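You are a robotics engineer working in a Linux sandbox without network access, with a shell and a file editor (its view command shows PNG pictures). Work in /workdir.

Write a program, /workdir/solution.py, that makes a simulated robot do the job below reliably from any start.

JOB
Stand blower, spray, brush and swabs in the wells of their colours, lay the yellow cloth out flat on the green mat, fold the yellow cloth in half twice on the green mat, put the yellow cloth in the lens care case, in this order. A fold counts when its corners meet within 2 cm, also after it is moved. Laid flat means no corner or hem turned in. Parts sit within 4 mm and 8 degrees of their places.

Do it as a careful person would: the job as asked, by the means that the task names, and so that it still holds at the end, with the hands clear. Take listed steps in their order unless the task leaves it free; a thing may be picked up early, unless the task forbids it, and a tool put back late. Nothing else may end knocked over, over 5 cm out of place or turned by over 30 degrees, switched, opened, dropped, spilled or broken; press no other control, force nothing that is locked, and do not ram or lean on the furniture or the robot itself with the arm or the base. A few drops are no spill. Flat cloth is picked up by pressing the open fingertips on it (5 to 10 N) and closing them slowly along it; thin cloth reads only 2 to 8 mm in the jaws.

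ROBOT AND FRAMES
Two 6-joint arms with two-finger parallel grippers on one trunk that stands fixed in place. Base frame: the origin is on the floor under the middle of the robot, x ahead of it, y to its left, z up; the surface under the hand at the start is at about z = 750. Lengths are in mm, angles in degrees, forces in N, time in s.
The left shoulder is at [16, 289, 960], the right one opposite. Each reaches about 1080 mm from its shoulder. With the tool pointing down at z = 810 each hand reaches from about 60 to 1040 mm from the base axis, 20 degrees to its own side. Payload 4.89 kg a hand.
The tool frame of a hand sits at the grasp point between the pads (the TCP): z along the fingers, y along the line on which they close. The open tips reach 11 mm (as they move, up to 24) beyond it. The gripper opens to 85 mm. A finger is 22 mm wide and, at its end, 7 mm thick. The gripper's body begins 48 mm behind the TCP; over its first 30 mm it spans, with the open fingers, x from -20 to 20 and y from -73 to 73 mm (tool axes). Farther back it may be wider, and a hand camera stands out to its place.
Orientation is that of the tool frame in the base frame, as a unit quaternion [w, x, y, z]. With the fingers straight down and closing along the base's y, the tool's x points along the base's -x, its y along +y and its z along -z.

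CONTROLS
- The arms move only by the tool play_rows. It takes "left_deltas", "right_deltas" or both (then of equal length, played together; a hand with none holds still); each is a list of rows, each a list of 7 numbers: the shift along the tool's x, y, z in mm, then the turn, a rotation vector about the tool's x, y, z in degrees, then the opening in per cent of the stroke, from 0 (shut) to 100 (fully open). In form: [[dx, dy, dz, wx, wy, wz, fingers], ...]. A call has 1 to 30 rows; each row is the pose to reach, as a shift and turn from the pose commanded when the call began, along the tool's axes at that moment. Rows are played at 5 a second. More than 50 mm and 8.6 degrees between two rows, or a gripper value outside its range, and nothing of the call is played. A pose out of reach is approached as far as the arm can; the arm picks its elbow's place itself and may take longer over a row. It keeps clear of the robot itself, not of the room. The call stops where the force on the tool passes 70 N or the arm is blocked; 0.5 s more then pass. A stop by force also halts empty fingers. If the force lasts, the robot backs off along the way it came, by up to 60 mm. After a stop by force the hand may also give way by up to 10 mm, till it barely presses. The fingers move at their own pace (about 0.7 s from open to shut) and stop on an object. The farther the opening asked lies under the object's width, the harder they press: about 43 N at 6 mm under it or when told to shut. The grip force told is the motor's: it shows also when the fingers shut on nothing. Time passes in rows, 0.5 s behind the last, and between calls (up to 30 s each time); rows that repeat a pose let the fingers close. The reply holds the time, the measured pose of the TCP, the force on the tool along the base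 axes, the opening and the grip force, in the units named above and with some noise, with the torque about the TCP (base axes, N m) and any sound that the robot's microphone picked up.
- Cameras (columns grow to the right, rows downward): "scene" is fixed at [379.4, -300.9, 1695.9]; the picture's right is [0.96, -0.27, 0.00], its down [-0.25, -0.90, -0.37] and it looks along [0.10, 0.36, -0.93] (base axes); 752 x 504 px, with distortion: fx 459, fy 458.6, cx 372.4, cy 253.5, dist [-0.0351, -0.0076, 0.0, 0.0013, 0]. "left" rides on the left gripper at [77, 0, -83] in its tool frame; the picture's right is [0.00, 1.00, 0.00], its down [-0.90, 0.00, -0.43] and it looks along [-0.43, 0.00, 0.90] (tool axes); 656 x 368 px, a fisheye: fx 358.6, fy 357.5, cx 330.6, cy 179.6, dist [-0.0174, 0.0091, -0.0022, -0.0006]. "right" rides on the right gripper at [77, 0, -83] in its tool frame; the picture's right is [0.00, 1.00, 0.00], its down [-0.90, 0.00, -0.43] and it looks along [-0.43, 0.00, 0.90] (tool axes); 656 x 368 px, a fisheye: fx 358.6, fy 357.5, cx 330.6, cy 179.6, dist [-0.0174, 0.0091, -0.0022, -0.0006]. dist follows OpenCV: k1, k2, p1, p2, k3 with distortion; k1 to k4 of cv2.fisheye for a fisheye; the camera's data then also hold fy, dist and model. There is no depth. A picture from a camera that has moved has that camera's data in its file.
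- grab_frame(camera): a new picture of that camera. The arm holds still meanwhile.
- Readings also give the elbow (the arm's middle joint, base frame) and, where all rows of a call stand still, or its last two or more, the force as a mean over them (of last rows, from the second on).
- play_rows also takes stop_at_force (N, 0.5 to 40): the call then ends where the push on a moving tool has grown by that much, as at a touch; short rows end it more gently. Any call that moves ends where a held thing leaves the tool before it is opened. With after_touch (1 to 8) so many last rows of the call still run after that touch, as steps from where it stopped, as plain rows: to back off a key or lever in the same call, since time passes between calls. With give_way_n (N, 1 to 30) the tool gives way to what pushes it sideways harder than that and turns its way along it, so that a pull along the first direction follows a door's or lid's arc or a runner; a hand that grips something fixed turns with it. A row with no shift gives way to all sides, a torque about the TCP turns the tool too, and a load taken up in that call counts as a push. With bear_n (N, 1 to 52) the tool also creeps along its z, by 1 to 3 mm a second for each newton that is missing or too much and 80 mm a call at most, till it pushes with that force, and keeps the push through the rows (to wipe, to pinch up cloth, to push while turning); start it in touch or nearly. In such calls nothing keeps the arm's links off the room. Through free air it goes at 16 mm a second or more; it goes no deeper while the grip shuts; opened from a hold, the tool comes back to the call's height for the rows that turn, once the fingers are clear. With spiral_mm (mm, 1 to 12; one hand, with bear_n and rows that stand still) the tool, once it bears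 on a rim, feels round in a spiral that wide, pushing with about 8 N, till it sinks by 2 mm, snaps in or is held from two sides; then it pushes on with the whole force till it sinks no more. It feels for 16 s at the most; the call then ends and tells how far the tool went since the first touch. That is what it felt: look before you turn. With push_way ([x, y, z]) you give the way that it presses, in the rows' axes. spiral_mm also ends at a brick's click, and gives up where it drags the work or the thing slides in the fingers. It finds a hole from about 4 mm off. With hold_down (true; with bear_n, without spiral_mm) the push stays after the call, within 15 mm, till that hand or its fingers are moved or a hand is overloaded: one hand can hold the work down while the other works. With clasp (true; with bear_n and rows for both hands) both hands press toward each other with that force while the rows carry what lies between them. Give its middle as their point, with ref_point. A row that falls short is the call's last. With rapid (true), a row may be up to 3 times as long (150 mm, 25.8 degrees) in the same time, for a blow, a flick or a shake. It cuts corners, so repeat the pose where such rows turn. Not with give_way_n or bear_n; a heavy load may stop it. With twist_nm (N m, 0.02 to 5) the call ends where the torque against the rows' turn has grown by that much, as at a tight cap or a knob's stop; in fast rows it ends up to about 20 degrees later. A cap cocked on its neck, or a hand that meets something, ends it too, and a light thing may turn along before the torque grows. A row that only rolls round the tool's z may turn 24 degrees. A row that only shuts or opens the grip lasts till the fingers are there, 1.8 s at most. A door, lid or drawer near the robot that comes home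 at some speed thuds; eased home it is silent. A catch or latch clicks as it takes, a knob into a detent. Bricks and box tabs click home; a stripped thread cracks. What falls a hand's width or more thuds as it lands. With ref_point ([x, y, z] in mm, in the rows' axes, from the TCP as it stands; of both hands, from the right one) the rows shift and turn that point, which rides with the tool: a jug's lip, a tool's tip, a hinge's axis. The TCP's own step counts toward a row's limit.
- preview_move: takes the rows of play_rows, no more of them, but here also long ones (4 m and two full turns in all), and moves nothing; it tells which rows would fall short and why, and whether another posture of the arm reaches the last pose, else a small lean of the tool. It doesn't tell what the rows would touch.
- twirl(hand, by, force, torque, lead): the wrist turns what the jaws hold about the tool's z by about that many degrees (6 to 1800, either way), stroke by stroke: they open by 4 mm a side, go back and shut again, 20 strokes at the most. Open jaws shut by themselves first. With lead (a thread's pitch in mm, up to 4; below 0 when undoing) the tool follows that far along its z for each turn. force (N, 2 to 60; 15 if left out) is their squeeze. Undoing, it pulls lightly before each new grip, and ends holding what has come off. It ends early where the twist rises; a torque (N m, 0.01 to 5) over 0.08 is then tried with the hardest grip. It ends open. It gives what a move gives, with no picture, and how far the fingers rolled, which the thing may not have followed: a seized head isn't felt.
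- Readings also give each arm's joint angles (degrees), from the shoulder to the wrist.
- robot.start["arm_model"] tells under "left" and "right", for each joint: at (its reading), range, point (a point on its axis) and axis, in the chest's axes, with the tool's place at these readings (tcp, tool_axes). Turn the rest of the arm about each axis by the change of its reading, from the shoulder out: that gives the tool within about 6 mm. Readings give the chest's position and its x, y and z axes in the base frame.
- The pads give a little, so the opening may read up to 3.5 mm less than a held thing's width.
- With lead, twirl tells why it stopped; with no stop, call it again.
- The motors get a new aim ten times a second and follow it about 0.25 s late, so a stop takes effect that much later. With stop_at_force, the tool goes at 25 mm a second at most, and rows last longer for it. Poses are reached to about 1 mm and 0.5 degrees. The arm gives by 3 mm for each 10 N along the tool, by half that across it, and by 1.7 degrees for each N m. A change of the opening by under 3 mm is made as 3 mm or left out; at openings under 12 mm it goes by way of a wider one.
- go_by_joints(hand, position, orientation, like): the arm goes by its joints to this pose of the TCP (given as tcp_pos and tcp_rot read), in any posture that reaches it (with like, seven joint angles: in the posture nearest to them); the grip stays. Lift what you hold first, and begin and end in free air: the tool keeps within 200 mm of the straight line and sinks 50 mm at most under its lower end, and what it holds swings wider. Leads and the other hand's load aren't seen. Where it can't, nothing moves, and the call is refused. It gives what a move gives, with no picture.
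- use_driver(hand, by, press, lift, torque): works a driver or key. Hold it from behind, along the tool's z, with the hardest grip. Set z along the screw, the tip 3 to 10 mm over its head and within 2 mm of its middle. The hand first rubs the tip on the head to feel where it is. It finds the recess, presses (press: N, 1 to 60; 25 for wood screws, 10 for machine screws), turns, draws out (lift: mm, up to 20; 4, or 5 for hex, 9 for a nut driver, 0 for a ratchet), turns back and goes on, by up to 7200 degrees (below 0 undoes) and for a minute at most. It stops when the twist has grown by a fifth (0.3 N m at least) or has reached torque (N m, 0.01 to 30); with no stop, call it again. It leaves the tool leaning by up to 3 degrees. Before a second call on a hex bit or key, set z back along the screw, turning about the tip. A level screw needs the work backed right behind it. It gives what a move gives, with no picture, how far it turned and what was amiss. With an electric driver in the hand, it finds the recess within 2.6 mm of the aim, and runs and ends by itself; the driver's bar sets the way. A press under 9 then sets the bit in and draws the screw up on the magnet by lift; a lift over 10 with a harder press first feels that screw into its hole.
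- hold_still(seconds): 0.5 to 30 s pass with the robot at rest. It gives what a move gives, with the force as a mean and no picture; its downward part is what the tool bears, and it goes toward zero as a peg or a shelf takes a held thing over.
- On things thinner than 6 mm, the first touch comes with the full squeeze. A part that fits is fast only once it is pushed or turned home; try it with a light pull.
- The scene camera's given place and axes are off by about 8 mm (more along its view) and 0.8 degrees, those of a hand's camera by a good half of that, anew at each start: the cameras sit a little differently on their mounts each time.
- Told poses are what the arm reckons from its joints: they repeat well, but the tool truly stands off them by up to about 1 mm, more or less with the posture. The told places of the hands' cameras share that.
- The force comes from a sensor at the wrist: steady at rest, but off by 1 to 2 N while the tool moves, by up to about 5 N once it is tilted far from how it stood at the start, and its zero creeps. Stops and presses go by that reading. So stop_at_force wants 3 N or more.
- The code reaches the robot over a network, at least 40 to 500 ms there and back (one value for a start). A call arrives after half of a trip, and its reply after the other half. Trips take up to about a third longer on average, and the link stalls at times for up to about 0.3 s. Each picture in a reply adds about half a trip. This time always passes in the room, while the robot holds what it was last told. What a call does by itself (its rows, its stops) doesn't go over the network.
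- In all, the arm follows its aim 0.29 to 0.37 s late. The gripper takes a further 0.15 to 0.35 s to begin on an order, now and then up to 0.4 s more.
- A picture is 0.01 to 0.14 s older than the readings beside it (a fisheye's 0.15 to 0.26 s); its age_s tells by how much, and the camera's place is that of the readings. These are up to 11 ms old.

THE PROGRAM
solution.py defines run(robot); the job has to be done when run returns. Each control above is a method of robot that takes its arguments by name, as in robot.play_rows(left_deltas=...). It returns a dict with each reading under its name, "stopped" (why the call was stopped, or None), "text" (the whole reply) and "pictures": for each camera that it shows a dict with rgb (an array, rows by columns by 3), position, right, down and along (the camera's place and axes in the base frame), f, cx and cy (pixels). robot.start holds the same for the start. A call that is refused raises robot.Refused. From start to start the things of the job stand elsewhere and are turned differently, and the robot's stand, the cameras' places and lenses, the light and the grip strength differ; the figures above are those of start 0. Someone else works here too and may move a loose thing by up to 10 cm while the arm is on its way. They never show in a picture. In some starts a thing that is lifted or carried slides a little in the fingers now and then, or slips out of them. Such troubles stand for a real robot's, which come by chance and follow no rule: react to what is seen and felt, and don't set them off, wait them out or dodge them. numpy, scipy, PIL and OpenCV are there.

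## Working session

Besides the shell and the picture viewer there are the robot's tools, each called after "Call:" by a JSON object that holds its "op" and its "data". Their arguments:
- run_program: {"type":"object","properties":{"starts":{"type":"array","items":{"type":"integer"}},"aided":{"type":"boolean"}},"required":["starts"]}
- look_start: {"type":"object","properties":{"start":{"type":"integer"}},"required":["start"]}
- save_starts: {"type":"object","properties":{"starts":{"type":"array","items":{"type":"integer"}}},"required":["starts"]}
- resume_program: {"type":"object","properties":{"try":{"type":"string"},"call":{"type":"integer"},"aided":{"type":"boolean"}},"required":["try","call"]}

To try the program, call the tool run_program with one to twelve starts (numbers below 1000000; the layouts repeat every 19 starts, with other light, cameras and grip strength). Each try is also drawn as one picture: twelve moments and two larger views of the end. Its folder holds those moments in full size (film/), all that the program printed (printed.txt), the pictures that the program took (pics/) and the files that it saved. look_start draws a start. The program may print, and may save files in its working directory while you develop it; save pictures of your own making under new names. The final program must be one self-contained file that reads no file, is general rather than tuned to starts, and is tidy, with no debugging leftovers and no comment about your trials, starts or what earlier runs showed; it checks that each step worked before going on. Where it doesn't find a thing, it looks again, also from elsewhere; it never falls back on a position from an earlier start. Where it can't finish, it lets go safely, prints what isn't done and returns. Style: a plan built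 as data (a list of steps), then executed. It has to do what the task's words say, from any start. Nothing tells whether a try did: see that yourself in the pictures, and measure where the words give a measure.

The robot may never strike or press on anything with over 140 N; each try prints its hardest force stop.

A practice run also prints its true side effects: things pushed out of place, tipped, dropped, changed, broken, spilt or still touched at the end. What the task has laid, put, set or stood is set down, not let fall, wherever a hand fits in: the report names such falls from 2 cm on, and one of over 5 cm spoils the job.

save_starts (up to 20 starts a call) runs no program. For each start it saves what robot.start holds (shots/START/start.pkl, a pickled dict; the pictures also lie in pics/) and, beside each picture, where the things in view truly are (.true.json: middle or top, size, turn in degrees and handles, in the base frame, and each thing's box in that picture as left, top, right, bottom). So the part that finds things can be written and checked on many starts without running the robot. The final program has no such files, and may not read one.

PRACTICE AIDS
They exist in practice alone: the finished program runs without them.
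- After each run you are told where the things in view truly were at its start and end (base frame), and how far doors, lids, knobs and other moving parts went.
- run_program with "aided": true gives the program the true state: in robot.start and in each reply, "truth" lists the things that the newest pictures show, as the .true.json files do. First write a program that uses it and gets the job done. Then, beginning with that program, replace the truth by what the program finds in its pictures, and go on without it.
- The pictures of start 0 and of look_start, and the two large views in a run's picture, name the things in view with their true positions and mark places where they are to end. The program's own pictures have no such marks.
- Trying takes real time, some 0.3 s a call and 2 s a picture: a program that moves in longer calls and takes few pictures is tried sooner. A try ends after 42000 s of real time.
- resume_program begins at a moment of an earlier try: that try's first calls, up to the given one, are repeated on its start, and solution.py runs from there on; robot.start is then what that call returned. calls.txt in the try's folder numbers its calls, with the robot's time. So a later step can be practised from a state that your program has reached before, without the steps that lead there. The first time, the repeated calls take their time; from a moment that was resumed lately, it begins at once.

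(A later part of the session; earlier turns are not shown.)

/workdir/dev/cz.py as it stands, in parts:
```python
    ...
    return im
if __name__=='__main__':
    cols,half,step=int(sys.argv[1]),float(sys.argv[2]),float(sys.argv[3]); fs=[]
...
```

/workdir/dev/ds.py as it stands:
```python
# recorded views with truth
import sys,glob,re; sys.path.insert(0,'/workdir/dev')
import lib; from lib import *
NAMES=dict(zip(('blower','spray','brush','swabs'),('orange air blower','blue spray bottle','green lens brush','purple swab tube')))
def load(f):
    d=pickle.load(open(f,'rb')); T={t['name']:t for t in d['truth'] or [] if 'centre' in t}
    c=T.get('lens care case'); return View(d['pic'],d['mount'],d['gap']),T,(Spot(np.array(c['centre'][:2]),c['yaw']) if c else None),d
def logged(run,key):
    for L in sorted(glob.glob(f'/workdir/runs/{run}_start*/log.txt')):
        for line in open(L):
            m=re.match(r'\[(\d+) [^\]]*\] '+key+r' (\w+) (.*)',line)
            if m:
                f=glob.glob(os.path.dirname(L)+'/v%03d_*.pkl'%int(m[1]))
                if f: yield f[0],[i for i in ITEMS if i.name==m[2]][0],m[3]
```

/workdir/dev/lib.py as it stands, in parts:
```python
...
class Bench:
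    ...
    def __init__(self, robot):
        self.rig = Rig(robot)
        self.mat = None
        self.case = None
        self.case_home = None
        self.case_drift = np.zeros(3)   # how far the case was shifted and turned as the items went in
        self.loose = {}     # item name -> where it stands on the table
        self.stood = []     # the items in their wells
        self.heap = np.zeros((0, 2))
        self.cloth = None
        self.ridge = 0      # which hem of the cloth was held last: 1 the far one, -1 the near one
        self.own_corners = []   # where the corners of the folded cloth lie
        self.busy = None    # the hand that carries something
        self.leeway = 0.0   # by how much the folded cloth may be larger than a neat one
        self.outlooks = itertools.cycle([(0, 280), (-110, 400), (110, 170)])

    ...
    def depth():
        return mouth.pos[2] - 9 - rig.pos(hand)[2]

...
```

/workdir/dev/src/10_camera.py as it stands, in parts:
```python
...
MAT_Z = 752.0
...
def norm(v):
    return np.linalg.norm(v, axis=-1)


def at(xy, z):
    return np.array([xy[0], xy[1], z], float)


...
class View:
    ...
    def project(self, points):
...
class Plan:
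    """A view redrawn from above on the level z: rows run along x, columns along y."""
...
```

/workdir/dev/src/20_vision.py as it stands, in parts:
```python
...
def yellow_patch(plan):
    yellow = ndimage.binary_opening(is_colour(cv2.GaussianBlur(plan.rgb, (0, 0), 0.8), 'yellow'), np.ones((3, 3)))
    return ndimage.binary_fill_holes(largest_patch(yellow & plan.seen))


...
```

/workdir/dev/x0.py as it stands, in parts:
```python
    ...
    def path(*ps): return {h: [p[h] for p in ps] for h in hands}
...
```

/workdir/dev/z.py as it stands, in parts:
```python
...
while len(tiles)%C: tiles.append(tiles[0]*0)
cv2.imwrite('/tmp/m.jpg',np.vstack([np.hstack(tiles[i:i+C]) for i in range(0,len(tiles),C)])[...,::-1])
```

```bash
cd /workdir; grep -h "PEER" runs/045_*/log.txt | wc -l; for d in runs/045_*; do echo == $d; grep "PEER\|GAPS fold2\|GAPS tray\|SETBACK\|TAKEN\|NOT FLAT\|PACKED\|BACK$" $d/log.txt | cut -c1-170; done
```

```text
38
== runs/045_start229
[117 297.3|2082] TAKEN True [3.2, 3.2]
[131 325.3|2418] GAPS fold2 [7, 12, 7, 9, 9, 12] [134.99 127.96] 0.93
[134 333.1|2444] PEER 15.65 [453.0, -67.0] 752.0 52.0 -1.53 [7, 12, 7, 9, 9, 12]
[136 338.4|2464] PEER 10.8 [453.0, -67.0] 752.0 52.0 88.47 [7, 12, 7, 9, 9, 12]
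[167 394.2|3258] GAPS tray [46, 21, 4, 61, 46, 21] [134.9 132.2] 0.94
[169 398.9|3277] PEER 11.54 [643.5, 202.0] 755.0 52.0 69.96 [46, 21, 4, 61, 46, 21]
[171 403.6|3293] PEER 15.18 [643.5, 202.0] 755.0 52.0 141.84 [46, 21, 4, 61, 46, 21]
[171 403.6|3293] PACKED
== runs/045_start230
[137 340.9|2205] TAKEN True [3.1, 3.1]
[151 369.6|2593] GAPS fold2 [7, 11, 8, 9, 6, 5] [129.98 128.26] 0.95
[154 377.8|2621] PEER 8.49 [503.6, -16.6] 752.0 52.0 -0.62 [7, 11, 8, 9, 6, 5]
[156 383.2|2643] PEER 10.8 [503.6, -16.6] 752.0 52.0 89.38 [7, 11, 8, 9, 6, 5]
[187 439.3|3270] GAPS tray [14, 12, 7, 19, 13, 10] [133.   130.88] 0.97
[189 443.3|3284] PEER 8.05 [570.9, 246.1] 755.0 52.0 -0.46 [14, 12, 7, 19, 13, 10]
[191 448.7|3304] PEER 17.56 [570.9, 246.1] 755.0 52.0 89.54 [14, 12, 7, 19, 13, 10]
[191 448.7|3304] PACKED
== runs/045_start231
[161 407.2|2766] NOT FLAT the yellow cloth does not lie flat
== runs/045_start232
[89 213.7|1642] TAKEN True [2.7, 3.6]
[103 239.7|1950] GAPS fold2 [16, 7, 6, 11, 14, 4] [133.02 131.97] 0.96
[106 246.8|1965] PEER 6.6 [399.0, 31.0] 752.0 52.0 -0.25 [16, 7, 6, 11, 14, 4]
[108 251.6|1975] PEER 4.95 [399.0, 31.0] 752.0 52.0 89.75 [16, 7, 6, 11, 14, 4]
[141 298.4|2375] GAPS tray [16, 10, 8, 9, 10, 2] [136.95 132.07] 0.95
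[143 303.2|2390] PEER 9.08 [631.3, 364.0] 755.0 52.0 91.81 [16, 10, 8, 9, 10, 2]
[145 307.4|2406] PEER 4.8 [631.3, 364.0] 755.0 52.0 157.81 [16, 10, 8, 9, 10, 2]
[145 307.4|2406] PACKED
[149 315.5|2435] GAPS tray [16, 10, 8, 9, 10, 2] [136.95 132.08] 0.95
[149 315.5|2435] BACK
== runs/045_start235
[130 289.0|1951] TAKEN True [2.9, 3.1]
[144 314.6|2210] GAPS fold2 [2, 12, 11, 14, 12, 8] [130.88 128.95] 0.95
[147 321.3|2226] PEER 10.06 [450.8, -65.8] 752.0 52.0 -1.08 [2, 12, 11, 14, 12, 8]
[149 326.1|2237] PEER 7.2 [450.8, -65.8] 752.0 52.0 88.92 [2, 12, 11, 14, 12, 8]
[180 370.4|2724] GAPS tray [1, 16, 12, 16, 12, 10] [131.71 133.  ] 0.96
[182 374.6|2740] PEER 13.42 [591.8, 208.0] 755.0 52.0 71.29 [1, 16, 12, 16, 12, 10]
[184 378.8|2754] PEER 11.79 [591.8, 208.0] 755.0 52.0 141.69 [1, 16, 12, 16, 12, 10]
[184 378.8|2754] PACKED
[199 409.7|2946] GAPS tray [2, 16, 10, 17, 12, 9] [131.72 133.88] 0.97
[199 409.7|2946] BACK
== runs/045_start236
[97 222.3|1555] TAKEN True [2.9, 3.1]
[111 248.8|1912] GAPS fold2 [17, 9, 5, 10, 16, 6] [133.56 127.58] 0.96
[114 256.0|1927] PEER 10.06 [397.7, -13.2] 752.0 52.0 -3.19 [17, 9, 5, 10, 16, 6]
[116 260.9|1938] PEER 7.2 [397.7, -13.2] 752.0 52.0 86.81 [17, 9, 5, 10, 16, 6]
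[149 310.6|2387] GAPS tray [15, 10, 6, 7, 12, 6] [134.58 129.95] 0.96
[151 315.7|2406] PEER 9.31 [644.9, 328.3] 755.0 52.0 98.85 [15, 10, 6, 7, 12, 6]
[154 325.3|2440] PEER 6.03 [644.9, 328.3] 755.0 52.0 -145.95 [15, 10, 6, 7, 12, 6]
[154 325.3|2440] PACKED
[170 358.7|2608] GAPS tray [16, 9, 6, 7, 12, 5] [135.99 130.26] 0.96
[170 358.7|2608] BACK
== runs/045_start239
[95 252.6|1589] TAKEN True [2.8, 3.7]
[109 282.2|1943] GAPS fold2 [12, 13, 7, 3, 9, 11] [132.38 129.44] 0.95
[112 290.6|1967] PEER 10.8 [446.6, -12.0] 752.0 52.0 -3.64 [12, 13, 7, 3, 9, 11]
[114 296.2|1982] PEER 13.8 [446.6, -12.0] 752.0 52.0 86.36 [12, 13, 7, 3, 9, 11]
[145 354.5|2534] GAPS tray [9, 7, 8, 3, 6, 4] [133.05 134.7 ] 0.96
[147 359.3|2551] PEER 12.15 [553.6, 333.7] 755.0 52.0 60.54 [9, 7, 8, 3, 6, 4]
[149 364.9|2569] PEER 6.71 [553.6, 333.7] 755.0 52.0 150.54 [9, 7, 8, 3, 6, 4]
[149 364.9|2569] PACKED
[173 420.1|2833] GAPS tray [10, 7, 9, 4, 6, 4] [133.87 135.23] 0.96
[173 420.1|2833] BACK
== runs/045_start241
[107 254.5|1710] TAKEN True [2.8, 2.8]
[121 281.1|1992] GAPS fold2 [10, 15, 7, 11, 6, 9] [133.41 129.02] 0.95
[124 288.7|2007] PEER 12.53 [552.1, -16.6] 752.0 52.0 -2.15 [10, 15, 7, 11, 6, 9]
[126 293.7|2019] PEER 12.6 [552.1, -16.6] 752.0 52.0 87.85 [10, 15, 7, 11, 6, 9]
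[157 343.4|2501] GAPS tray [12, 10, 3, 14, 11, 8] [133.64 129.73] 0.98
[159 346.8|2512] PEER 11.38 [658.8, 257.6] 755.0 52.0 16.07 [12, 10, 3, 14, 11, 8]
[161 351.9|2531] PEER 15.89 [658.8, 257.6] 755.0 52.0 106.07 [12, 10, 3, 14, 11, 8]
[161 351.9|2531] PACKED
[175 382.1|2686] GAPS tray [12, 11, 3, 14, 12, 8] [133.53 130.56] 0.98
[175 382.1|2686] BACK
== runs/045_start242
[131 287.3|1999] TAKEN True [3.0, 3.3]
[145 312.6|2281] GAPS fold2 [8, 14, 5, 11, 4, 10] [134.11 128.86] 0.96
[148 319.1|2296] PEER 8.4 [399.9, -70.0] 752.0 52.0 -1.25 [8, 14, 5, 11, 4, 10]
[150 323.8|2310] PEER 10.48 [399.9, -70.0] 752.0 52.0 88.75 [8, 14, 5, 11, 4, 10]
[181 367.4|2899] GAPS tray [13, 9, 4, 17, 12, 6] [131.51 132.87] 0.97
[183 371.4|2916] PEER 9.84 [653.8, 143.1] 755.0 52.0 56.4 [13, 9, 4, 17, 12, 6]
[185 376.0|2935] PEER 16.38 [653.8, 143.1] 755.0 52.0 136.71 [13, 9, 4, 17, 12, 6]
[185 376.0|2935] PACKED
[199 403.2|3081] GAPS tray [13, 9, 4, 16, 11, 7] [133.31 131.91] 0.97
[199 403.2|3081] BACK
== runs/045_start243
[89 231.4|1566] TAKEN True [2.8, 3.1]
[103 260.1|1872] GAPS fold2 [12, 13, 13, 11, 10, 2] [132.   127.99] 0.97
[106 267.4|1887] PEER 6.6 [403.0, -67.0] 752.0 52.0 -0.88 [12, 13, 13, 11, 10, 2]
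[108 272.8|1898] PEER 9.0 [403.0, -67.0] 752.0 52.0 89.12 [12, 13, 13, 11, 10, 2]
[139 324.7|2363] GAPS tray [11, 15, 15, 8, 8, 3] [134.17 131.66] 0.96
[141 328.3|2376] PEER 6.46 [494.3, 234.8] 755.0 52.0 19.18 [11, 15, 15, 8, 8, 3]
[143 333.5|2390] PEER 10.63 [494.3, 234.8] 755.0 52.0 109.18 [11, 15, 15, 8, 8, 3]
[143 333.5|2390] PACKED
[145 338.7|2407] GAPS tray [11, 15, 15, 8, 8, 3] [133.76 131.44] 0.97
[145 338.7|2407] BACK
== runs/045_start244
[142 334.9|2475] TAKEN True [1.9, 3.4]
[156 360.2|2837] GAPS fold2 [15, 17, 4, 9, 13, 13] [128.  130.7] 0.95
[159 367.2|2864] PEER 12.83 [605.9, -65.0] 752.0 52.0 0.6 [15, 17, 4, 9, 13, 13]
[161 372.0|2883] PEER 16.8 [605.9, -65.0] 752.0 52.0 90.6 [15, 17, 4, 9, 13, 13]
== runs/045_start246
[137 373.7|2802] NOT FLAT the yellow cloth does not lie flat
```

```bash
cd /workdir; cat > /tmp/peer4.py <<'E'
import sys; sys.path.insert(0,'/workdir/dev')
from ds import *
def samples(runs='045'):
    for lg in sorted(glob.glob(f'/workdir/runs/{runs}*/log.txt')):
        for l in open(lg):
            m=re.match(r'\[(\d+) .*PEER ([\d.]+) \[([-\d.]+), ([-\d.]+)\] ([\d.]+) \S+ (\S+) (\[.*\])',l)
            if m:
                v,T,c,d=load(lg[:-7]+'v%03d_left.pkl'%int(m[1])); t=[x for x in d['truth'] if x['name']=='yellow cloth'][0]
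                yield lg[23:-8],int(m[1]),v,np.array([float(m[3]),float(m[4])]),float(m[5]),max(eval(m[7])),float(m[2]),np.array(t['own_corners'],float)
if __name__=='__main__':
    tiles=[]
    for st,c,v,xy,lev,g,dep,oc in samples():
        if not (dep>13 or g>20 or st=='229'): continue
        uv=v.project(at(xy,lev+6)[None])[0].astype(int)
        im=v.rgb.copy()
        for p in v.project(oc): cv2.circle(im,tuple(np.int32(p)),1,(255,0,0),-1)
        im=np.pad(im,((200,200),(200,200),(0,0)))[uv[1]+200-40:uv[1]+200+90,uv[0]+200-110:uv[0]+200+110]
        im=cv2.resize(im,None,fx=2.2,fy=2.2,interpolation=cv2.INTER_CUBIC); cv2.putText(im,f'{st[-3:]} c{c} G{g} d{dep:.0f} L{lev:.0f}',(3,16),0,.6,(255,255,255),2); tiles.append(im)
    while len(tiles)%3: tiles.append(tiles[0]*0)
    cv2.imwrite('/tmp/m.jpg',np.vstack([np.hstack(tiles[i:i+3]) for i in range(0,len(tiles),3)])[...,::-1])
E
python3 /tmp/peer4.py; grep -n "" runs/045_start229/log.txt | sed -n '/GAPS fold2/,$p' | grep -v "view\|STATE" | cut -c1-230 | head -70
```

```text
187:[131 325.3|2418] GAPS fold2 [7, 12, 7, 9, 9, 12] [134.99 127.96] 0.93
188:[132 329.6|2429] move None {} ('right', array([ 338.6, -519.7, 1031.4]), array([0.9, 1.3, 0.4]), 85.3)
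189:[133 333.1|2441] move None {} ('left', array([415. , -64.9, 803.3]), array([0.6, 0.6, 0.1]), 84.8)
191:[134 333.1|2444] TRUE peer [[456, -64, 759], [461, -59, 760], [466, -61, 753], [454, -60, 754]] open 0.27 top 774.0 sides [7.0, 9.0, 12.0, 7.0]
192:[134 333.1|2444] PEER 15.65 [453.0, -67.0] 752.0 52.0 -1.53 [7, 12, 7, 9, 9, 12]
193:[135 338.4|2462] move None {} ('left', array([ 452. , -104.4,  804.3]), array([-0.3, -0.1,  0.8]), 84.8)
195:[136 338.4|2464] TRUE peer [[456, -64, 759], [461, -59, 760], [466, -61, 753], [454, -60, 754]] open 0.27 top 774.0 sides [7.0, 9.0, 12.0, 7.0]
196:[136 338.4|2464] PEER 10.8 [453.0, -67.0] 752.0 52.0 88.47 [7, 12, 7, 9, 9, 12]
198:[137 343.3|2479] move None {} ('left', array([ 536.2,  305.4, 1015.2]), array([ 0. , -0.2,  0.3]), 84.8)
200:[138 343.3|2482] case [563.63 305.21  68.64] 2.34 1.22
201:[138 343.3|2482] ways [[19.0, 69.0, -90.0], [11.0, 159.0, -90.0], [4.0, 159.0, 90.0], [9.0, -111.0, -90.0], [6.0, -111.0, 90.0]]
202:[139 348.1|2498] move None {} ('left', array([577. ,  22.3, 903.9]), array([0.1, 0.5, 0.3]), 31.6)
204:[140 348.1|2500] differs 0
205:[140 348.1|2500] CREASE [575.63  -3.02] [571.13  -3.02]
206:[141 351.1|2514] move None {} ('left', array([567.4,  -2.8, 783.3]), array([ 0.2, -0.2,  0.3]), 31.6)
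207:[142 353.2|2535] move None {'bear_n': 6} ('left', array([567.3,  -2.4, 778.1]), array([0.1, 2.6, 6.7]), 31.6)
209:[144 355.3|2564] move None {'bear_n': 6} ('left', array([564.1,  -2.9, 778.4]), array([2.7, 0.7, 4.4]), 20.0)
211:[146 358.7|2628] move None {'bear_n': 6} ('left', array([540.4,  -3.6, 778. ]), array([ 1.8, -0.3,  6. ]), 15.9)
213:[148 361.4|2680] move None {'bear_n': 6} ('left', array([556.2,  -2.7, 780. ]), array([ 0.4, -0.9,  4.1]), 11.9)
215:[150 363.8|2728] move None {'bear_n': 6} ('left', array([551. ,  -3.1, 780.3]), array([3.1, 0.1, 3.7]), 4.3)
217:[152 365.7|2768] move None {} ('left', array([550.3,  -2.6, 790.6]), array([ 0.6, -0.1, -0.3]), 4.3)
218:[152 365.7|2768] SCOOP 4.3 [542.13  -3.02 756.87]
220:[153 365.7|2774] TRUE scooped [[447, -61, 756], [456, -56, 758], [466, -62, 753], [448, -58, 753]] open 0.24 top 784.0 sides [10.0, 13.0, 18.0, 4.0]
221:[154 369.8|2846] move None {} ('left', array([ 506. ,   -3.3, 1000.9]), array([0.1, 0.2, 0. ]), 4.1)
223:[155 369.8|2853] TRUE hang [[488, -56, 865], [468, 6, 879], [507, -68, 872], [504, -62, 861]] open 0.11 top 992.0 sides [67.0, 84.0, 13.0, 18.0]
224:[155 369.8|2853] GAPS hang [67, 24, 18, 84, 79, 13] 4.1
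225:[155 369.8|2853] ways [[19.0, 69.0, -90.0], [11.0, 159.0, -90.0], [4.0, 159.0, 90.0], [9.0, -111.0, -90.0], [6.0, -111.0, 90.0]]
226:[156 373.3|2910] move None {} ('left', array([ 555. ,  177.2, 1000.7]), array([ 0.3, -0.5, -0.2]), 4.1)
229:[158 373.3|2926] case [554.91 329.82  81.28] 1.37 0.07
230:[158 373.3|2929] case [557.67 323.45  77.84] 1.37 0.08
231:[158 373.3|2929] ways [[19.0, 69.0, -90.0], [11.0, 159.0, -90.0], [4.0, 159.0, 90.0], [9.0, -111.0, -90.0], [6.0, -111.0, 90.0]]
232:[159 379.1|3014] move None {} ('left', array([ 554.4,  176. , 1000.9]), array([ 0.3, -0.1,  0.2]), 4.1)
233:[160 381.4|3051] move None {} ('left', array([554.2, 176.3, 883. ]), array([0.9, 0. , 0.3]), 4.1)
234:[161 386.5|3153] move None {} ('left', array([616.3, 334.7, 793. ]), array([-0.6, -1.5,  1.5]), 4.3)
236:[162 386.5|3159] TRUE laid [[629, 212, 769], [586, 228, 766], [647, 222, 762], [629, 212, 765]] open 0.25 top 793.0 sides [46.0, 61.0, 21.0, 4.0]
237:[162 386.5|3159] GAPS laid [46, 22, 4, 61, 46, 21] [-0.6 -1.5  1.5] 4.3 68.64 -90
238:[163 388.0|3185] move None {} ('left', array([616.6, 334.6, 788.4]), array([-0.5,  0.6,  4.3]), 4.3)
239:[164 390.1|3224] move None {} ('left', array([616.5, 334.8, 786.3]), array([0.8, 0.5, 0.9]), 16.5)
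240:[165 391.7|3246] move None {} ('left', array([616.2, 334.8, 857.1]), array([0.2, 0.4, 0.2]), 16.5)
241:[166 394.2|3254] move None {} ('left', array([576.4, 291.8, 996.8]), array([ 0.1,  0.4, -0.4]), 85.3)
243:[167 394.2|3258] case [563.48 304.85  68.62] 1.25 0.75
244:[167 394.2|3258] TRUE seen [[629, 212, 769], [586, 227, 766], [647, 222, 763], [629, 212, 765]] open 0.27 top 791.0 sides [46.0, 61.0, 21.0, 4.0]
245:[167 394.2|3258] outline area 0.28 [603.65 287.62] [134.9 132.2] -20.62 [([520, 251], 95, -0.0, 70), ([630, 207], 121, -0.0, 4), ([651, 224], 140, -0.0, 5), ([679, 326], 93, -0.0, 109), ([562, 371], 92, -0.0, 146)]
246:[167 394.2|3258] TRUE tray [[629, 212, 769], [586, 227, 766], [647, 222, 763], [629, 212, 765]] open 0.27 top 791.0 sides [46.0, 61.0, 21.0, 4.0]
247:[167 394.2|3258] GAPS tray [46, 21, 4, 61, 46, 21] [134.9 132.2] 0.94
248:[168 398.9|3274] move None {} ('left', array([630.5, 166.2, 807.2]), array([0. , 0.1, 0.5]), 85.3)
250:[169 398.9|3277] TRUE peer [[629, 212, 769], [586, 227, 766], [647, 222, 763], [629, 212, 765]] open 0.27 top 791.0 sides [46.0, 61.0, 21.0, 4.0]
251:[169 398.9|3277] PEER 11.54 [643.5, 202.0] 755.0 52.0 69.96 [46, 21, 4, 61, 46, 21]
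252:[170 403.6|3291] move None {} ('left', array([674.1, 177.9, 807. ]), array([-0.3,  0.2,  0.8]), 85.3)
254:[171 403.6|3293] TRUE peer [[629, 212, 769], [586, 227, 766], [647, 222, 763], [629, 212, 765]] open 0.27 top 791.0 sides [46.0, 61.0, 21.0, 4.0]
255:[171 403.6|3293] PEER 15.18 [643.5, 202.0] 755.0 52.0 141.84 [46, 21, 4, 61, 46, 21]
256:[171 403.6|3293] PACKED
258:[172 409.8|3315] move None {} ('left', array([ 534.5,  304.7, 1016.3]), array([ 0.3, -1. ,  0.1]), 85.3)
260:[173 409.8|3318] case [563.73 305.22  68.64] 1.62 1.22
261:[173 409.8|3318] LATE
```

View /tmp/m.jpg

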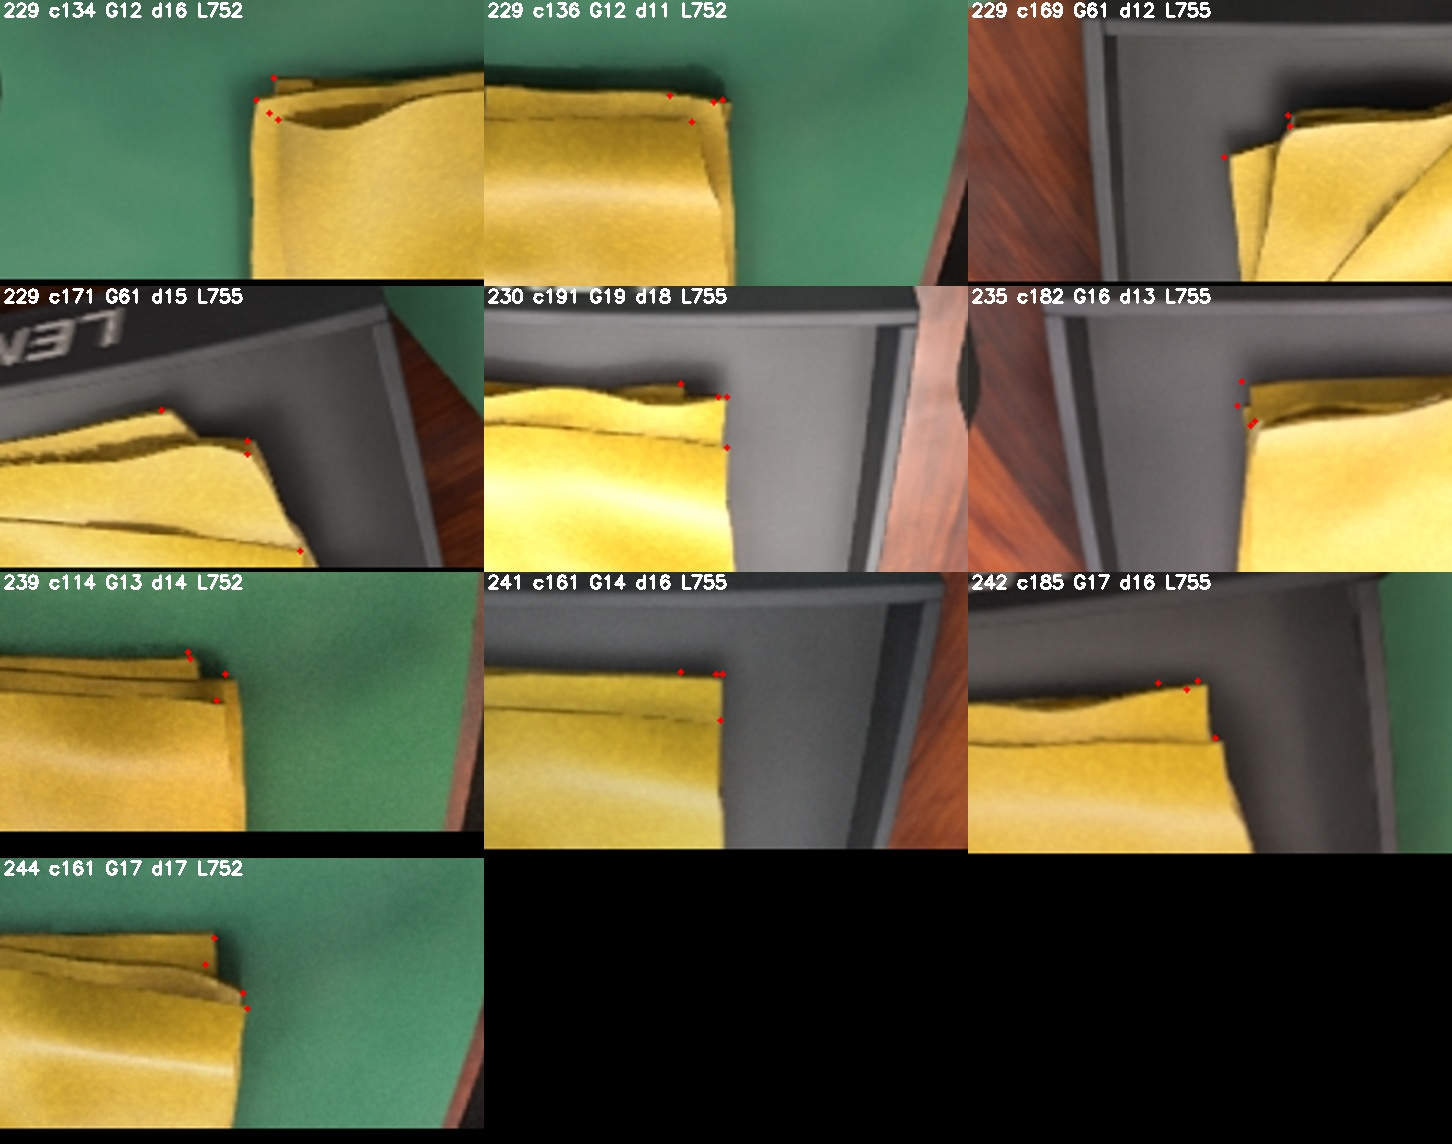

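```bash
cd /workdir; cat > /tmp/peer5.py <<'E'
import sys; sys.path.insert(0,'/workdir/dev'); sys.path.insert(0,'/tmp')
from ds import *
from peer4 import samples
def marks(v,corner,lev,rad):
    p=Plan(v,corner,rad+15,lev+6,0.6); m=yellow_patch(p); depth=ndimage.distance_transform_edt(m|~p.seen)*.6
    w=((depth>1.5)&m).astype(np.float32); ch=np.log(p.rgb.astype(np.float32).sum(-1)+10)
    f=lambda s: cv2.GaussianBlur(ch*w,(0,0),s/.6)/np.maximum(cv2.GaussianBlur(w,(0,0),s/.6),1e-3)
    ok=(ndimage.binary_erosion(p.seen,iterations=6)&m&(norm(p.xy-corner)<rad))
    d=(f(3)-f(0.8))*ok; d2=(f(1.5)-f(0.5))*ok
    return [int(round(depth[d>t].max(initial=0))) for t in (.05,.08)]+[int(round(depth[d2>t].max(initial=0))) for t in (.03,.05)]
S=[]
for st,c,v,xy,lev,g,dep,oc in samples(): S.append(((g,st[-3:],lev),v,xy,lev))
for lg in sorted(glob.glob('/workdir/runs/0[34][1-9]*/log.txt')):
    if '045_' in lg: continue
    for l in open(lg):
        m=re.match(r'\[(\d+) .*PEER',l)
        if m:
            v,T,c,d=load(lg[:-7]+'v%03d_right.pkl'%int(m[1])); t=[x for x in d['truth'] if x['name']=='yellow cloth'][0]; oc=np.array(t['own_corners'],float)
            g=max(norm(a-b) for a,b in itertools.combinations(oc,2))
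            S.append(((round(g),lg[14:26],752),v,oc[:,:2].min(0),MAT_Z))
res={}
for k,v,xy,lev in S: res.setdefault(k,[]).append([marks(v,xy,lev,r) for r in (45,60,80)])
for k in sorted(res): print(k,np.max(res[k],axis=0).tolist())
E
python3 /tmp/peer5.py; grep "MISHAP" -B3 runs/045_start231/log.txt | cut -c1-260; for s in 231 246; do grep -n "TRUE seen" runs/045_start$s/log.txt | cut -c1-150| tail -8; done
```

```text
(9, '239', 755.0) [[12, 12, 12, 12], [12, 12, 12, 12], [12, 12, 12, 12]]
(11, '230', 752.0) [[11, 11, 11, 11], [11, 11, 11, 11], [11, 10, 10, 10]]
(12, '229', 752.0) [[16, 16, 22, 16], [16, 16, 22, 16], [16, 16, 16, 16]]
(13, '239', 752.0) [[14, 14, 32, 14], [14, 14, 32, 14], [14, 14, 31, 14]]
(13, '243', 752.0) [[9, 9, 23, 9], [9, 9, 23, 9], [9, 9, 28, 10]]
(14, '235', 752.0) [[10, 10, 10, 10], [10, 10, 10, 10], [10, 10, 10, 10]]
(14, '241', 755.0) [[16, 16, 17, 16], [16, 16, 17, 16], [16, 16, 17, 16]]
(14, '242', 752.0) [[11, 10, 11, 10], [11, 10, 11, 10], [11, 10, 11, 10]]
(15, '041_start173', 752) [[11, 11, 16, 11], [11, 11, 16, 11], [11, 11, 26, 11]]
(15, '041_start181', 752) [[11, 11, 11, 11], [11, 11, 11, 11], [11, 11, 11, 11]]
(15, '041_start184', 752) [[14, 14, 14, 14], [14, 14, 14, 14], [14, 13, 23, 13]]
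(15, '236', 755.0) [[9, 9, 9, 9], [9, 9, 9, 9], [9, 9, 9, 9]]
(15, '241', 752.0) [[13, 13, 13, 13], [13, 13, 13, 13], [13, 12, 13, 12]]
(15, '243', 755.0) [[11, 11, 14, 14], [11, 11, 14, 14], [12, 11, 14, 14]]
(16, '038_start195', 752) [[13, 12, 13, 13], [13, 12, 13, 13], [13, 12, 13, 13]]
(16, '232', 752.0) [[7, 7, 7, 7], [7, 7, 7, 7], [6, 6, 6, 6]]
(16, '232', 755.0) [[10, 10, 10, 10], [10, 10, 10, 10], [9, 9, 9, 9]]
(16, '235', 755.0) [[13, 13, 13, 13], [13, 13, 13, 13], [14, 13, 13, 13]]
(17, '038_start196', 752) [[7, 7, 7, 7], [9, 8, 8, 8], [9, 9, 9, 8]]
(17, '038_start200', 752) [[11, 11, 12, 11], [11, 11, 12, 11], [11, 11, 12, 11]]
(17, '236', 752.0) [[10, 10, 14, 10], [10, 10, 14, 10], [10, 10, 10, 10]]
(17, '242', 755.0) [[17, 16, 17, 16], [18, 18, 18, 17], [18, 18, 18, 17]]
(17, '244', 752.0) [[18, 17, 23, 18], [18, 17, 25, 18], [18, 17, 34, 18]]
(19, '230', 755.0) [[18, 18, 18, 18], [18, 18, 18, 18], [19, 18, 18, 18]]
(22, '038_start201', 752) [[21, 20, 33, 20], [21, 20, 33, 20], [21, 21, 54, 21]]
(26, '038_start193', 752) [[24, 24, 24, 24], [24, 24, 24, 24], [24, 23, 23, 23]]
(30, '038_start191', 752) [[18, 18, 18, 18], [18, 18, 18, 18], [23, 23, 40, 23]]
(30, '041_start172', 752) [[19, 19, 30, 19], [38, 21, 40, 21], [51, 21, 51, 21]]
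(34, '038_start199', 752) [[25, 25, 25, 25], [25, 25, 25, 25], [25, 25, 25, 25]]
(37, '038_start206', 752) [[17, 17, 17, 17], [17, 17, 17, 17], [18, 17, 20, 17]]
(39, '038_start190', 752) [[23, 23, 23, 23], [23, 23, 23, 23], [23, 23, 23, 23]]
(61, '229', 755.0) [[15, 15, 15, 15], [35, 35, 35, 34], [43, 43, 42, 42]]
(76, '041_start178', 752) [[9, 9, 9, 9], [9, 9, 11, 9], [9, 9, 17, 9]]
(118, '038_start204', 752) [[0, 0, 0, 0], [2, 2, 2, 2], [12, 4, 12, 5]]
[78 197.4|1110] outline area 0.46 [629.32  50.07] [150.59 330.54] 0.87 [([555, -83], 137, 1.7, 37), ([578, -115], 71, 2.2, 7), ([706, 69], 110, 0.7, 3), ([579, 214], 62, 2.8, 4), ([550, 185], 120, 1.3, 36)]
[78 197.4|1110] hems [(1.26, 34, 0, [[578, -115], [706, 69]]), (0.84, -41, 0, [[706, 69], [579, 214]]), (0.26, -53, 0, [[706, 69], [550, 185]]), (0.19, 44, 0, [[555, -83], [706, 69]])]
[79 203.3|1122] move stopped in row 21 (right hand): the force on the tool passed its limit at 70 N (the readings are from after the stop); the commanded pose is now the measured one {} ('left', array([687.2,  61.4, 825.2]), array([-1.8, -0.6,  1.3]), 34.1) ('
[79 203.3|1122] MISHAP stopped in row 21 (right hand): the force on the tool passed its limit at 70 N (the readings are from after the stop); the commanded pose is now the measured one
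124:[101 254.3|1433] TRUE seen [[646, -20, 753], [655, -12, 777], [679, 117, 759], [724, 8, 764]] open 0.36 top 785.0 sides [27.0, 132.0, 118.0, 84.0]
145:[117 298.4|1917] TRUE seen [[596, -34, 763], [646, 31, 766], [787, 89, 783], [823, -21, 778]] open 0.57 top 783.0 sides [82.0, 153.0, 116.0, 228.0
166:[133 343.9|2256] TRUE seen [[828, -75, 754], [598, -62, 753], [614, 180, 757], [837, 151, 774]] open 0.92 top 774.0 sides [230.0, 243.0, 226.0, 22
180:[143 362.4|2368] TRUE seen [[823, -79, 754], [579, -72, 753], [588, 171, 756], [820, 146, 778]] open 0.97 top 778.0 sides [244.0, 243.0, 234.0, 22
191:[150 377.4|2459] TRUE seen [[811, -74, 754], [567, -77, 753], [565, 168, 756], [801, 152, 776]] open 0.99 top 776.0 sides [244.0, 245.0, 237.0, 22
211:[164 411.6|2788] TRUE seen [[787, -84, 754], [561, -70, 753], [559, 168, 757], [794, 145, 774]] open 0.98 top 774.0 sides [226.0, 238.0, 237.0, 23
220:[170 424.3|2841] TRUE seen [[787, -84, 754], [561, -70, 753], [559, 168, 757], [794, 145, 774]] open 0.98 top 774.0 sides [226.0, 238.0, 237.0, 23
238:[183 462.5|3211] TRUE seen [[768, -105, 754], [556, -69, 757], [563, 167, 763], [796, 127, 773]] open 0.94 top 773.0 sides [215.0, 236.0, 237.0, 2
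90:[68 174.3|1204] TRUE seen [[368, 271, 757], [363, 23, 754], [609, 24, 753], [603, 259, 765]] open 1.0 top 765.0 sides [248.0, 246.0, 235.0, 235.0]
111:[84 217.4|1524] TRUE seen [[396, 23, 758], [629, 27, 756], [632, 267, 754], [408, 261, 766]] open 0.99 top 768.0 sides [233.0, 240.0, 224.0, 238.0
130:[98 259.9|1884] TRUE seen [[614, 37, 767], [625, 272, 765], [380, 278, 753], [388, 43, 765]] open 0.99 top 767.0 sides [235.0, 245.0, 235.0, 226.0
148:[111 301.1|2187] TRUE seen [[396, 26, 760], [630, 25, 754], [626, 269, 753], [406, 264, 766]] open 0.96 top 768.0 sides [234.0, 244.0, 220.0, 238.
169:[127 341.0|2459] TRUE seen [[613, 36, 768], [637, 265, 760], [398, 288, 753], [387, 56, 765]] open 0.97 top 768.0 sides [230.0, 240.0, 233.0, 227.
188:[140 378.1|2826] TRUE seen [[396, 26, 761], [626, 27, 753], [628, 268, 753], [406, 263, 766]] open 0.96 top 768.0 sides [230.0, 241.0, 222.0, 237.
197:[146 391.2|2874] TRUE seen [[396, 26, 761], [626, 27, 753], [628, 268, 753], [406, 263, 766]] open 0.96 top 768.0 sides [230.0, 241.0, 222.0, 237.
218:[162 430.8|3227] TRUE seen [[616, 34, 768], [639, 258, 757], [404, 287, 753], [390, 54, 765]] open 0.96 top 768.0 sides [225.0, 237.0, 234.0, 227.
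```

```bash
cd /workdir; cat /tmp/crop4.py | head -30; ls runs/045_start246/v1[0-6]*; ls runs/045_start231/v1[3-8]*; ls runs/045_start229/v1[3-6]*
```

```text
import sys,pickle,cv2,numpy as np
cols=int(sys.argv[1]); x0,x1,y0,y1=map(int,sys.argv[2].split(',')); z=float(sys.argv[3]); ims=[]
for f in sys.argv[4:]:
    im=pickle.load(open(f,'rb'))['pic']['rgb'][:,:,::-1][y0:y1,x0:x1]
    im=cv2.resize(im,None,fx=z,fy=z,interpolation=cv2.INTER_CUBIC)
    cv2.putText(im,f.split('start')[-1][:-4],(4,16),0,.5,(255,255,255),2); ims.append(im)
while len(ims)%cols: ims.append(ims[0]*0)
cv2.imwrite('/tmp/m.jpg',np.vstack([np.hstack(ims[i:i+cols]) for i in range(0,len(ims),cols)]),[1,88])
runs/045_start246/v110_left.pkl
runs/045_start246/v111_right.pkl
runs/045_start246/v123_left.pkl
runs/045_start246/v124_right.pkl
runs/045_start246/v126_left.pkl
runs/045_start246/v127_right.pkl
runs/045_start246/v139_left.pkl
runs/045_start246/v140_right.pkl
runs/045_start246/v143_left.pkl
runs/045_start246/v145_left.pkl
runs/045_start246/v146_right.pkl
runs/045_start246/v158_left.pkl
runs/045_start246/v159_right.pkl
runs/045_start246/v161_left.pkl
runs/045_start246/v162_right.pkl
runs/045_start231/v130_right.pkl
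runs/045_start231/v132_left.pkl
runs/045_start231/v133_right.pkl
runs/045_start231/v139_left.pkl
runs/045_start231/v140_right.pkl
runs/045_start231/v142_left.pkl
runs/045_start231/v143_right.pkl
runs/045_start231/v149_left.pkl
runs/045_start231/v150_right.pkl
runs/045_start231/v163_left.pkl
runs/045_start231/v164_right.pkl
runs/045_start231/v167_left.pkl
runs/045_start231/v169_left.pkl
runs/045_start231/v170_right.pkl
runs/045_start231/v182_left.pkl
runs/045_start231/v183_right.pkl
runs/045_start229/v130_left.pkl
runs/045_start229/v131_right.pkl
runs/045_start229/v134_left.pkl
runs/045_start229/v136_left.pkl
runs/045_start229/v138_left.pkl
runs/045_start229/v140_left.pkl
runs/045_start229/v143_left.pkl
runs/045_start229/v145_left.pkl
runs/045_start229/v147_left.pkl
runs/045_start229/v149_left.pkl
runs/045_start229/v151_left.pkl
runs/045_start229/v153_left.pkl
runs/045_start229/v155_left.pkl
runs/045_start229/v157_left.pkl
runs/045_start229/v158_scene.pkl
runs/045_start229/v162_left.pkl
runs/045_start229/v167_left.pkl
runs/045_start229/v169_left.pkl
```

```bash
cd /workdir; R=runs/045_start; python3 /tmp/crop4.py 4 170,490,20,300 1.25 ${R}246/v0{53,60,67,83}_left.pkl ${R}246/v{097,110,126,139}_left.pkl ${R}231/v{132,142,149,163}_left.pkl ${R}244/v{069,076,083,093}_left.pkl; grep -v "view\|STATE" ${R}246/log.txt | sed -n '/^\[41 /,/^\[84 /p' | cut -c1-250 | grep -v " move "; grep "MISHAP" -B1 ${R}231/log.txt | cut -c170-400
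```

```text
[41 108.7|748] TRUE seen [[615, 236, 753], [420, 317, 753], [383, 78, 753], [624, 52, 760]] open 0.91 top 774.0 sides [211.0, 242.0, 242.0, 184.0]
[41 108.7|748] outline area 0.91 [520.11 181.7 ] [244.57 242.77] -7.51 [([625, 50], 87, 0.8, 2), ([639, 248], 134, 3.3, 27), ([420, 316], 85, 0.6, 0), ([383, 77], 89, 0.5, 0)]
[41 108.7|748] hems [(2.12, 96, 0, [[383, 77], [625, 50]]), (2.1, 8, 180, [[420, 316], [383, 77]]), (2.03, -83, 180, [[383, 77], [625, 50]]), (1.03, -72, 0, [[639, 248], [420, 316]])]
[45 124.1|844] PINCH [2.4, 2.4] [2.4, 2.4]
[47 131.1|913] TAUT 217.7 2.4 2.4 lay 0.0
[54 147.1|1028] TRUE seen [[402, 268, 762], [395, 26, 754], [625, 26, 753], [632, 256, 768]] open 0.96 top 768.0 sides [242.0, 230.0, 231.0, 230.0]
[54 147.1|1028] outline area 0.95 [515.33 147.27] [242.61 247.06] -1.14 [([396, 26], 89, 0.6, 1), ([631, 24], 94, 2.0, 6), ([637, 267], 78, 2.1, 12), ([398, 268], 91, 0.8, 3)]
[54 147.1|1028] DRAW left [398.55 268.16] [-28.     0.84]
[54 147.1|1028] DRAW right [396.    26.01] [-28.    -3.01]
[61 161.2|1127] TRUE seen [[377, 270, 759], [372, 23, 753], [618, 25, 753], [613, 259, 765]] open 0.99 top 765.0 sides [247.0, 246.0, 234.0, 236.0]
[61 161.2|1127] outline area 1.0 [496.18 144.93] [246.96 247.13] -0.27 [([373, 23], 90, 0.0, 1), ([617, 23], 95, 0.8, 1), ([617, 260], 93, 1.1, 4), ([375, 269], 86, 0.8, 1)]
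[61 161.2|1127] DRAW left [375.3  269.52] [-14.    -0.52]
[61 161.2|1127] DRAW right [373.01  23.  ] [-14.  -0.]
[68 174.3|1204] TRUE seen [[368, 271, 757], [363, 23, 754], [609, 24, 753], [603, 259, 765]] open 1.0 top 765.0 sides [248.0, 246.0, 235.0, 235.0]
[68 174.3|1204] outline area 1.0 [486.34 144.41] [246.76 247.71] -0.37 [([364, 22], 88, 0.5, 1), ([609, 23], 94, 1.1, 0), ([607, 259], 95, 1.3, 4), ([366, 269], 86, 1.0, 2)]
[68 174.3|1204] hems [(1.98, 89, 0, [[364, 22], [609, 23]]), (1.92, 0, 180, [[366, 269], [364, 22]]), (1.88, -90, 180, [[364, 22], [609, 23]]), (1.8, 0, 0, [[609, 23], [607, 259]])]
[72 192.2|1305] PINCH [2.7, 2.4] [2.4, 2.4]
[74 198.1|1375] TAUT 218.51 2.4 2.4 lay 0.0
[84 217.4|1524] TRUE seen [[396, 23, 758], [629, 27, 756], [632, 267, 754], [408, 261, 766]] open 0.99 top 768.0 sides [233.0, 240.0, 224.0, 238.0]
 measured one {} ('left', array([687.2,  61.4, 825.2]), array([-1.8, -0.6,  1.3]), 34.1) ('right', array([579.5, -95.6, 826. ]), array([-1.1,  0.5,  1.1]), 34.5)
he measured one
```

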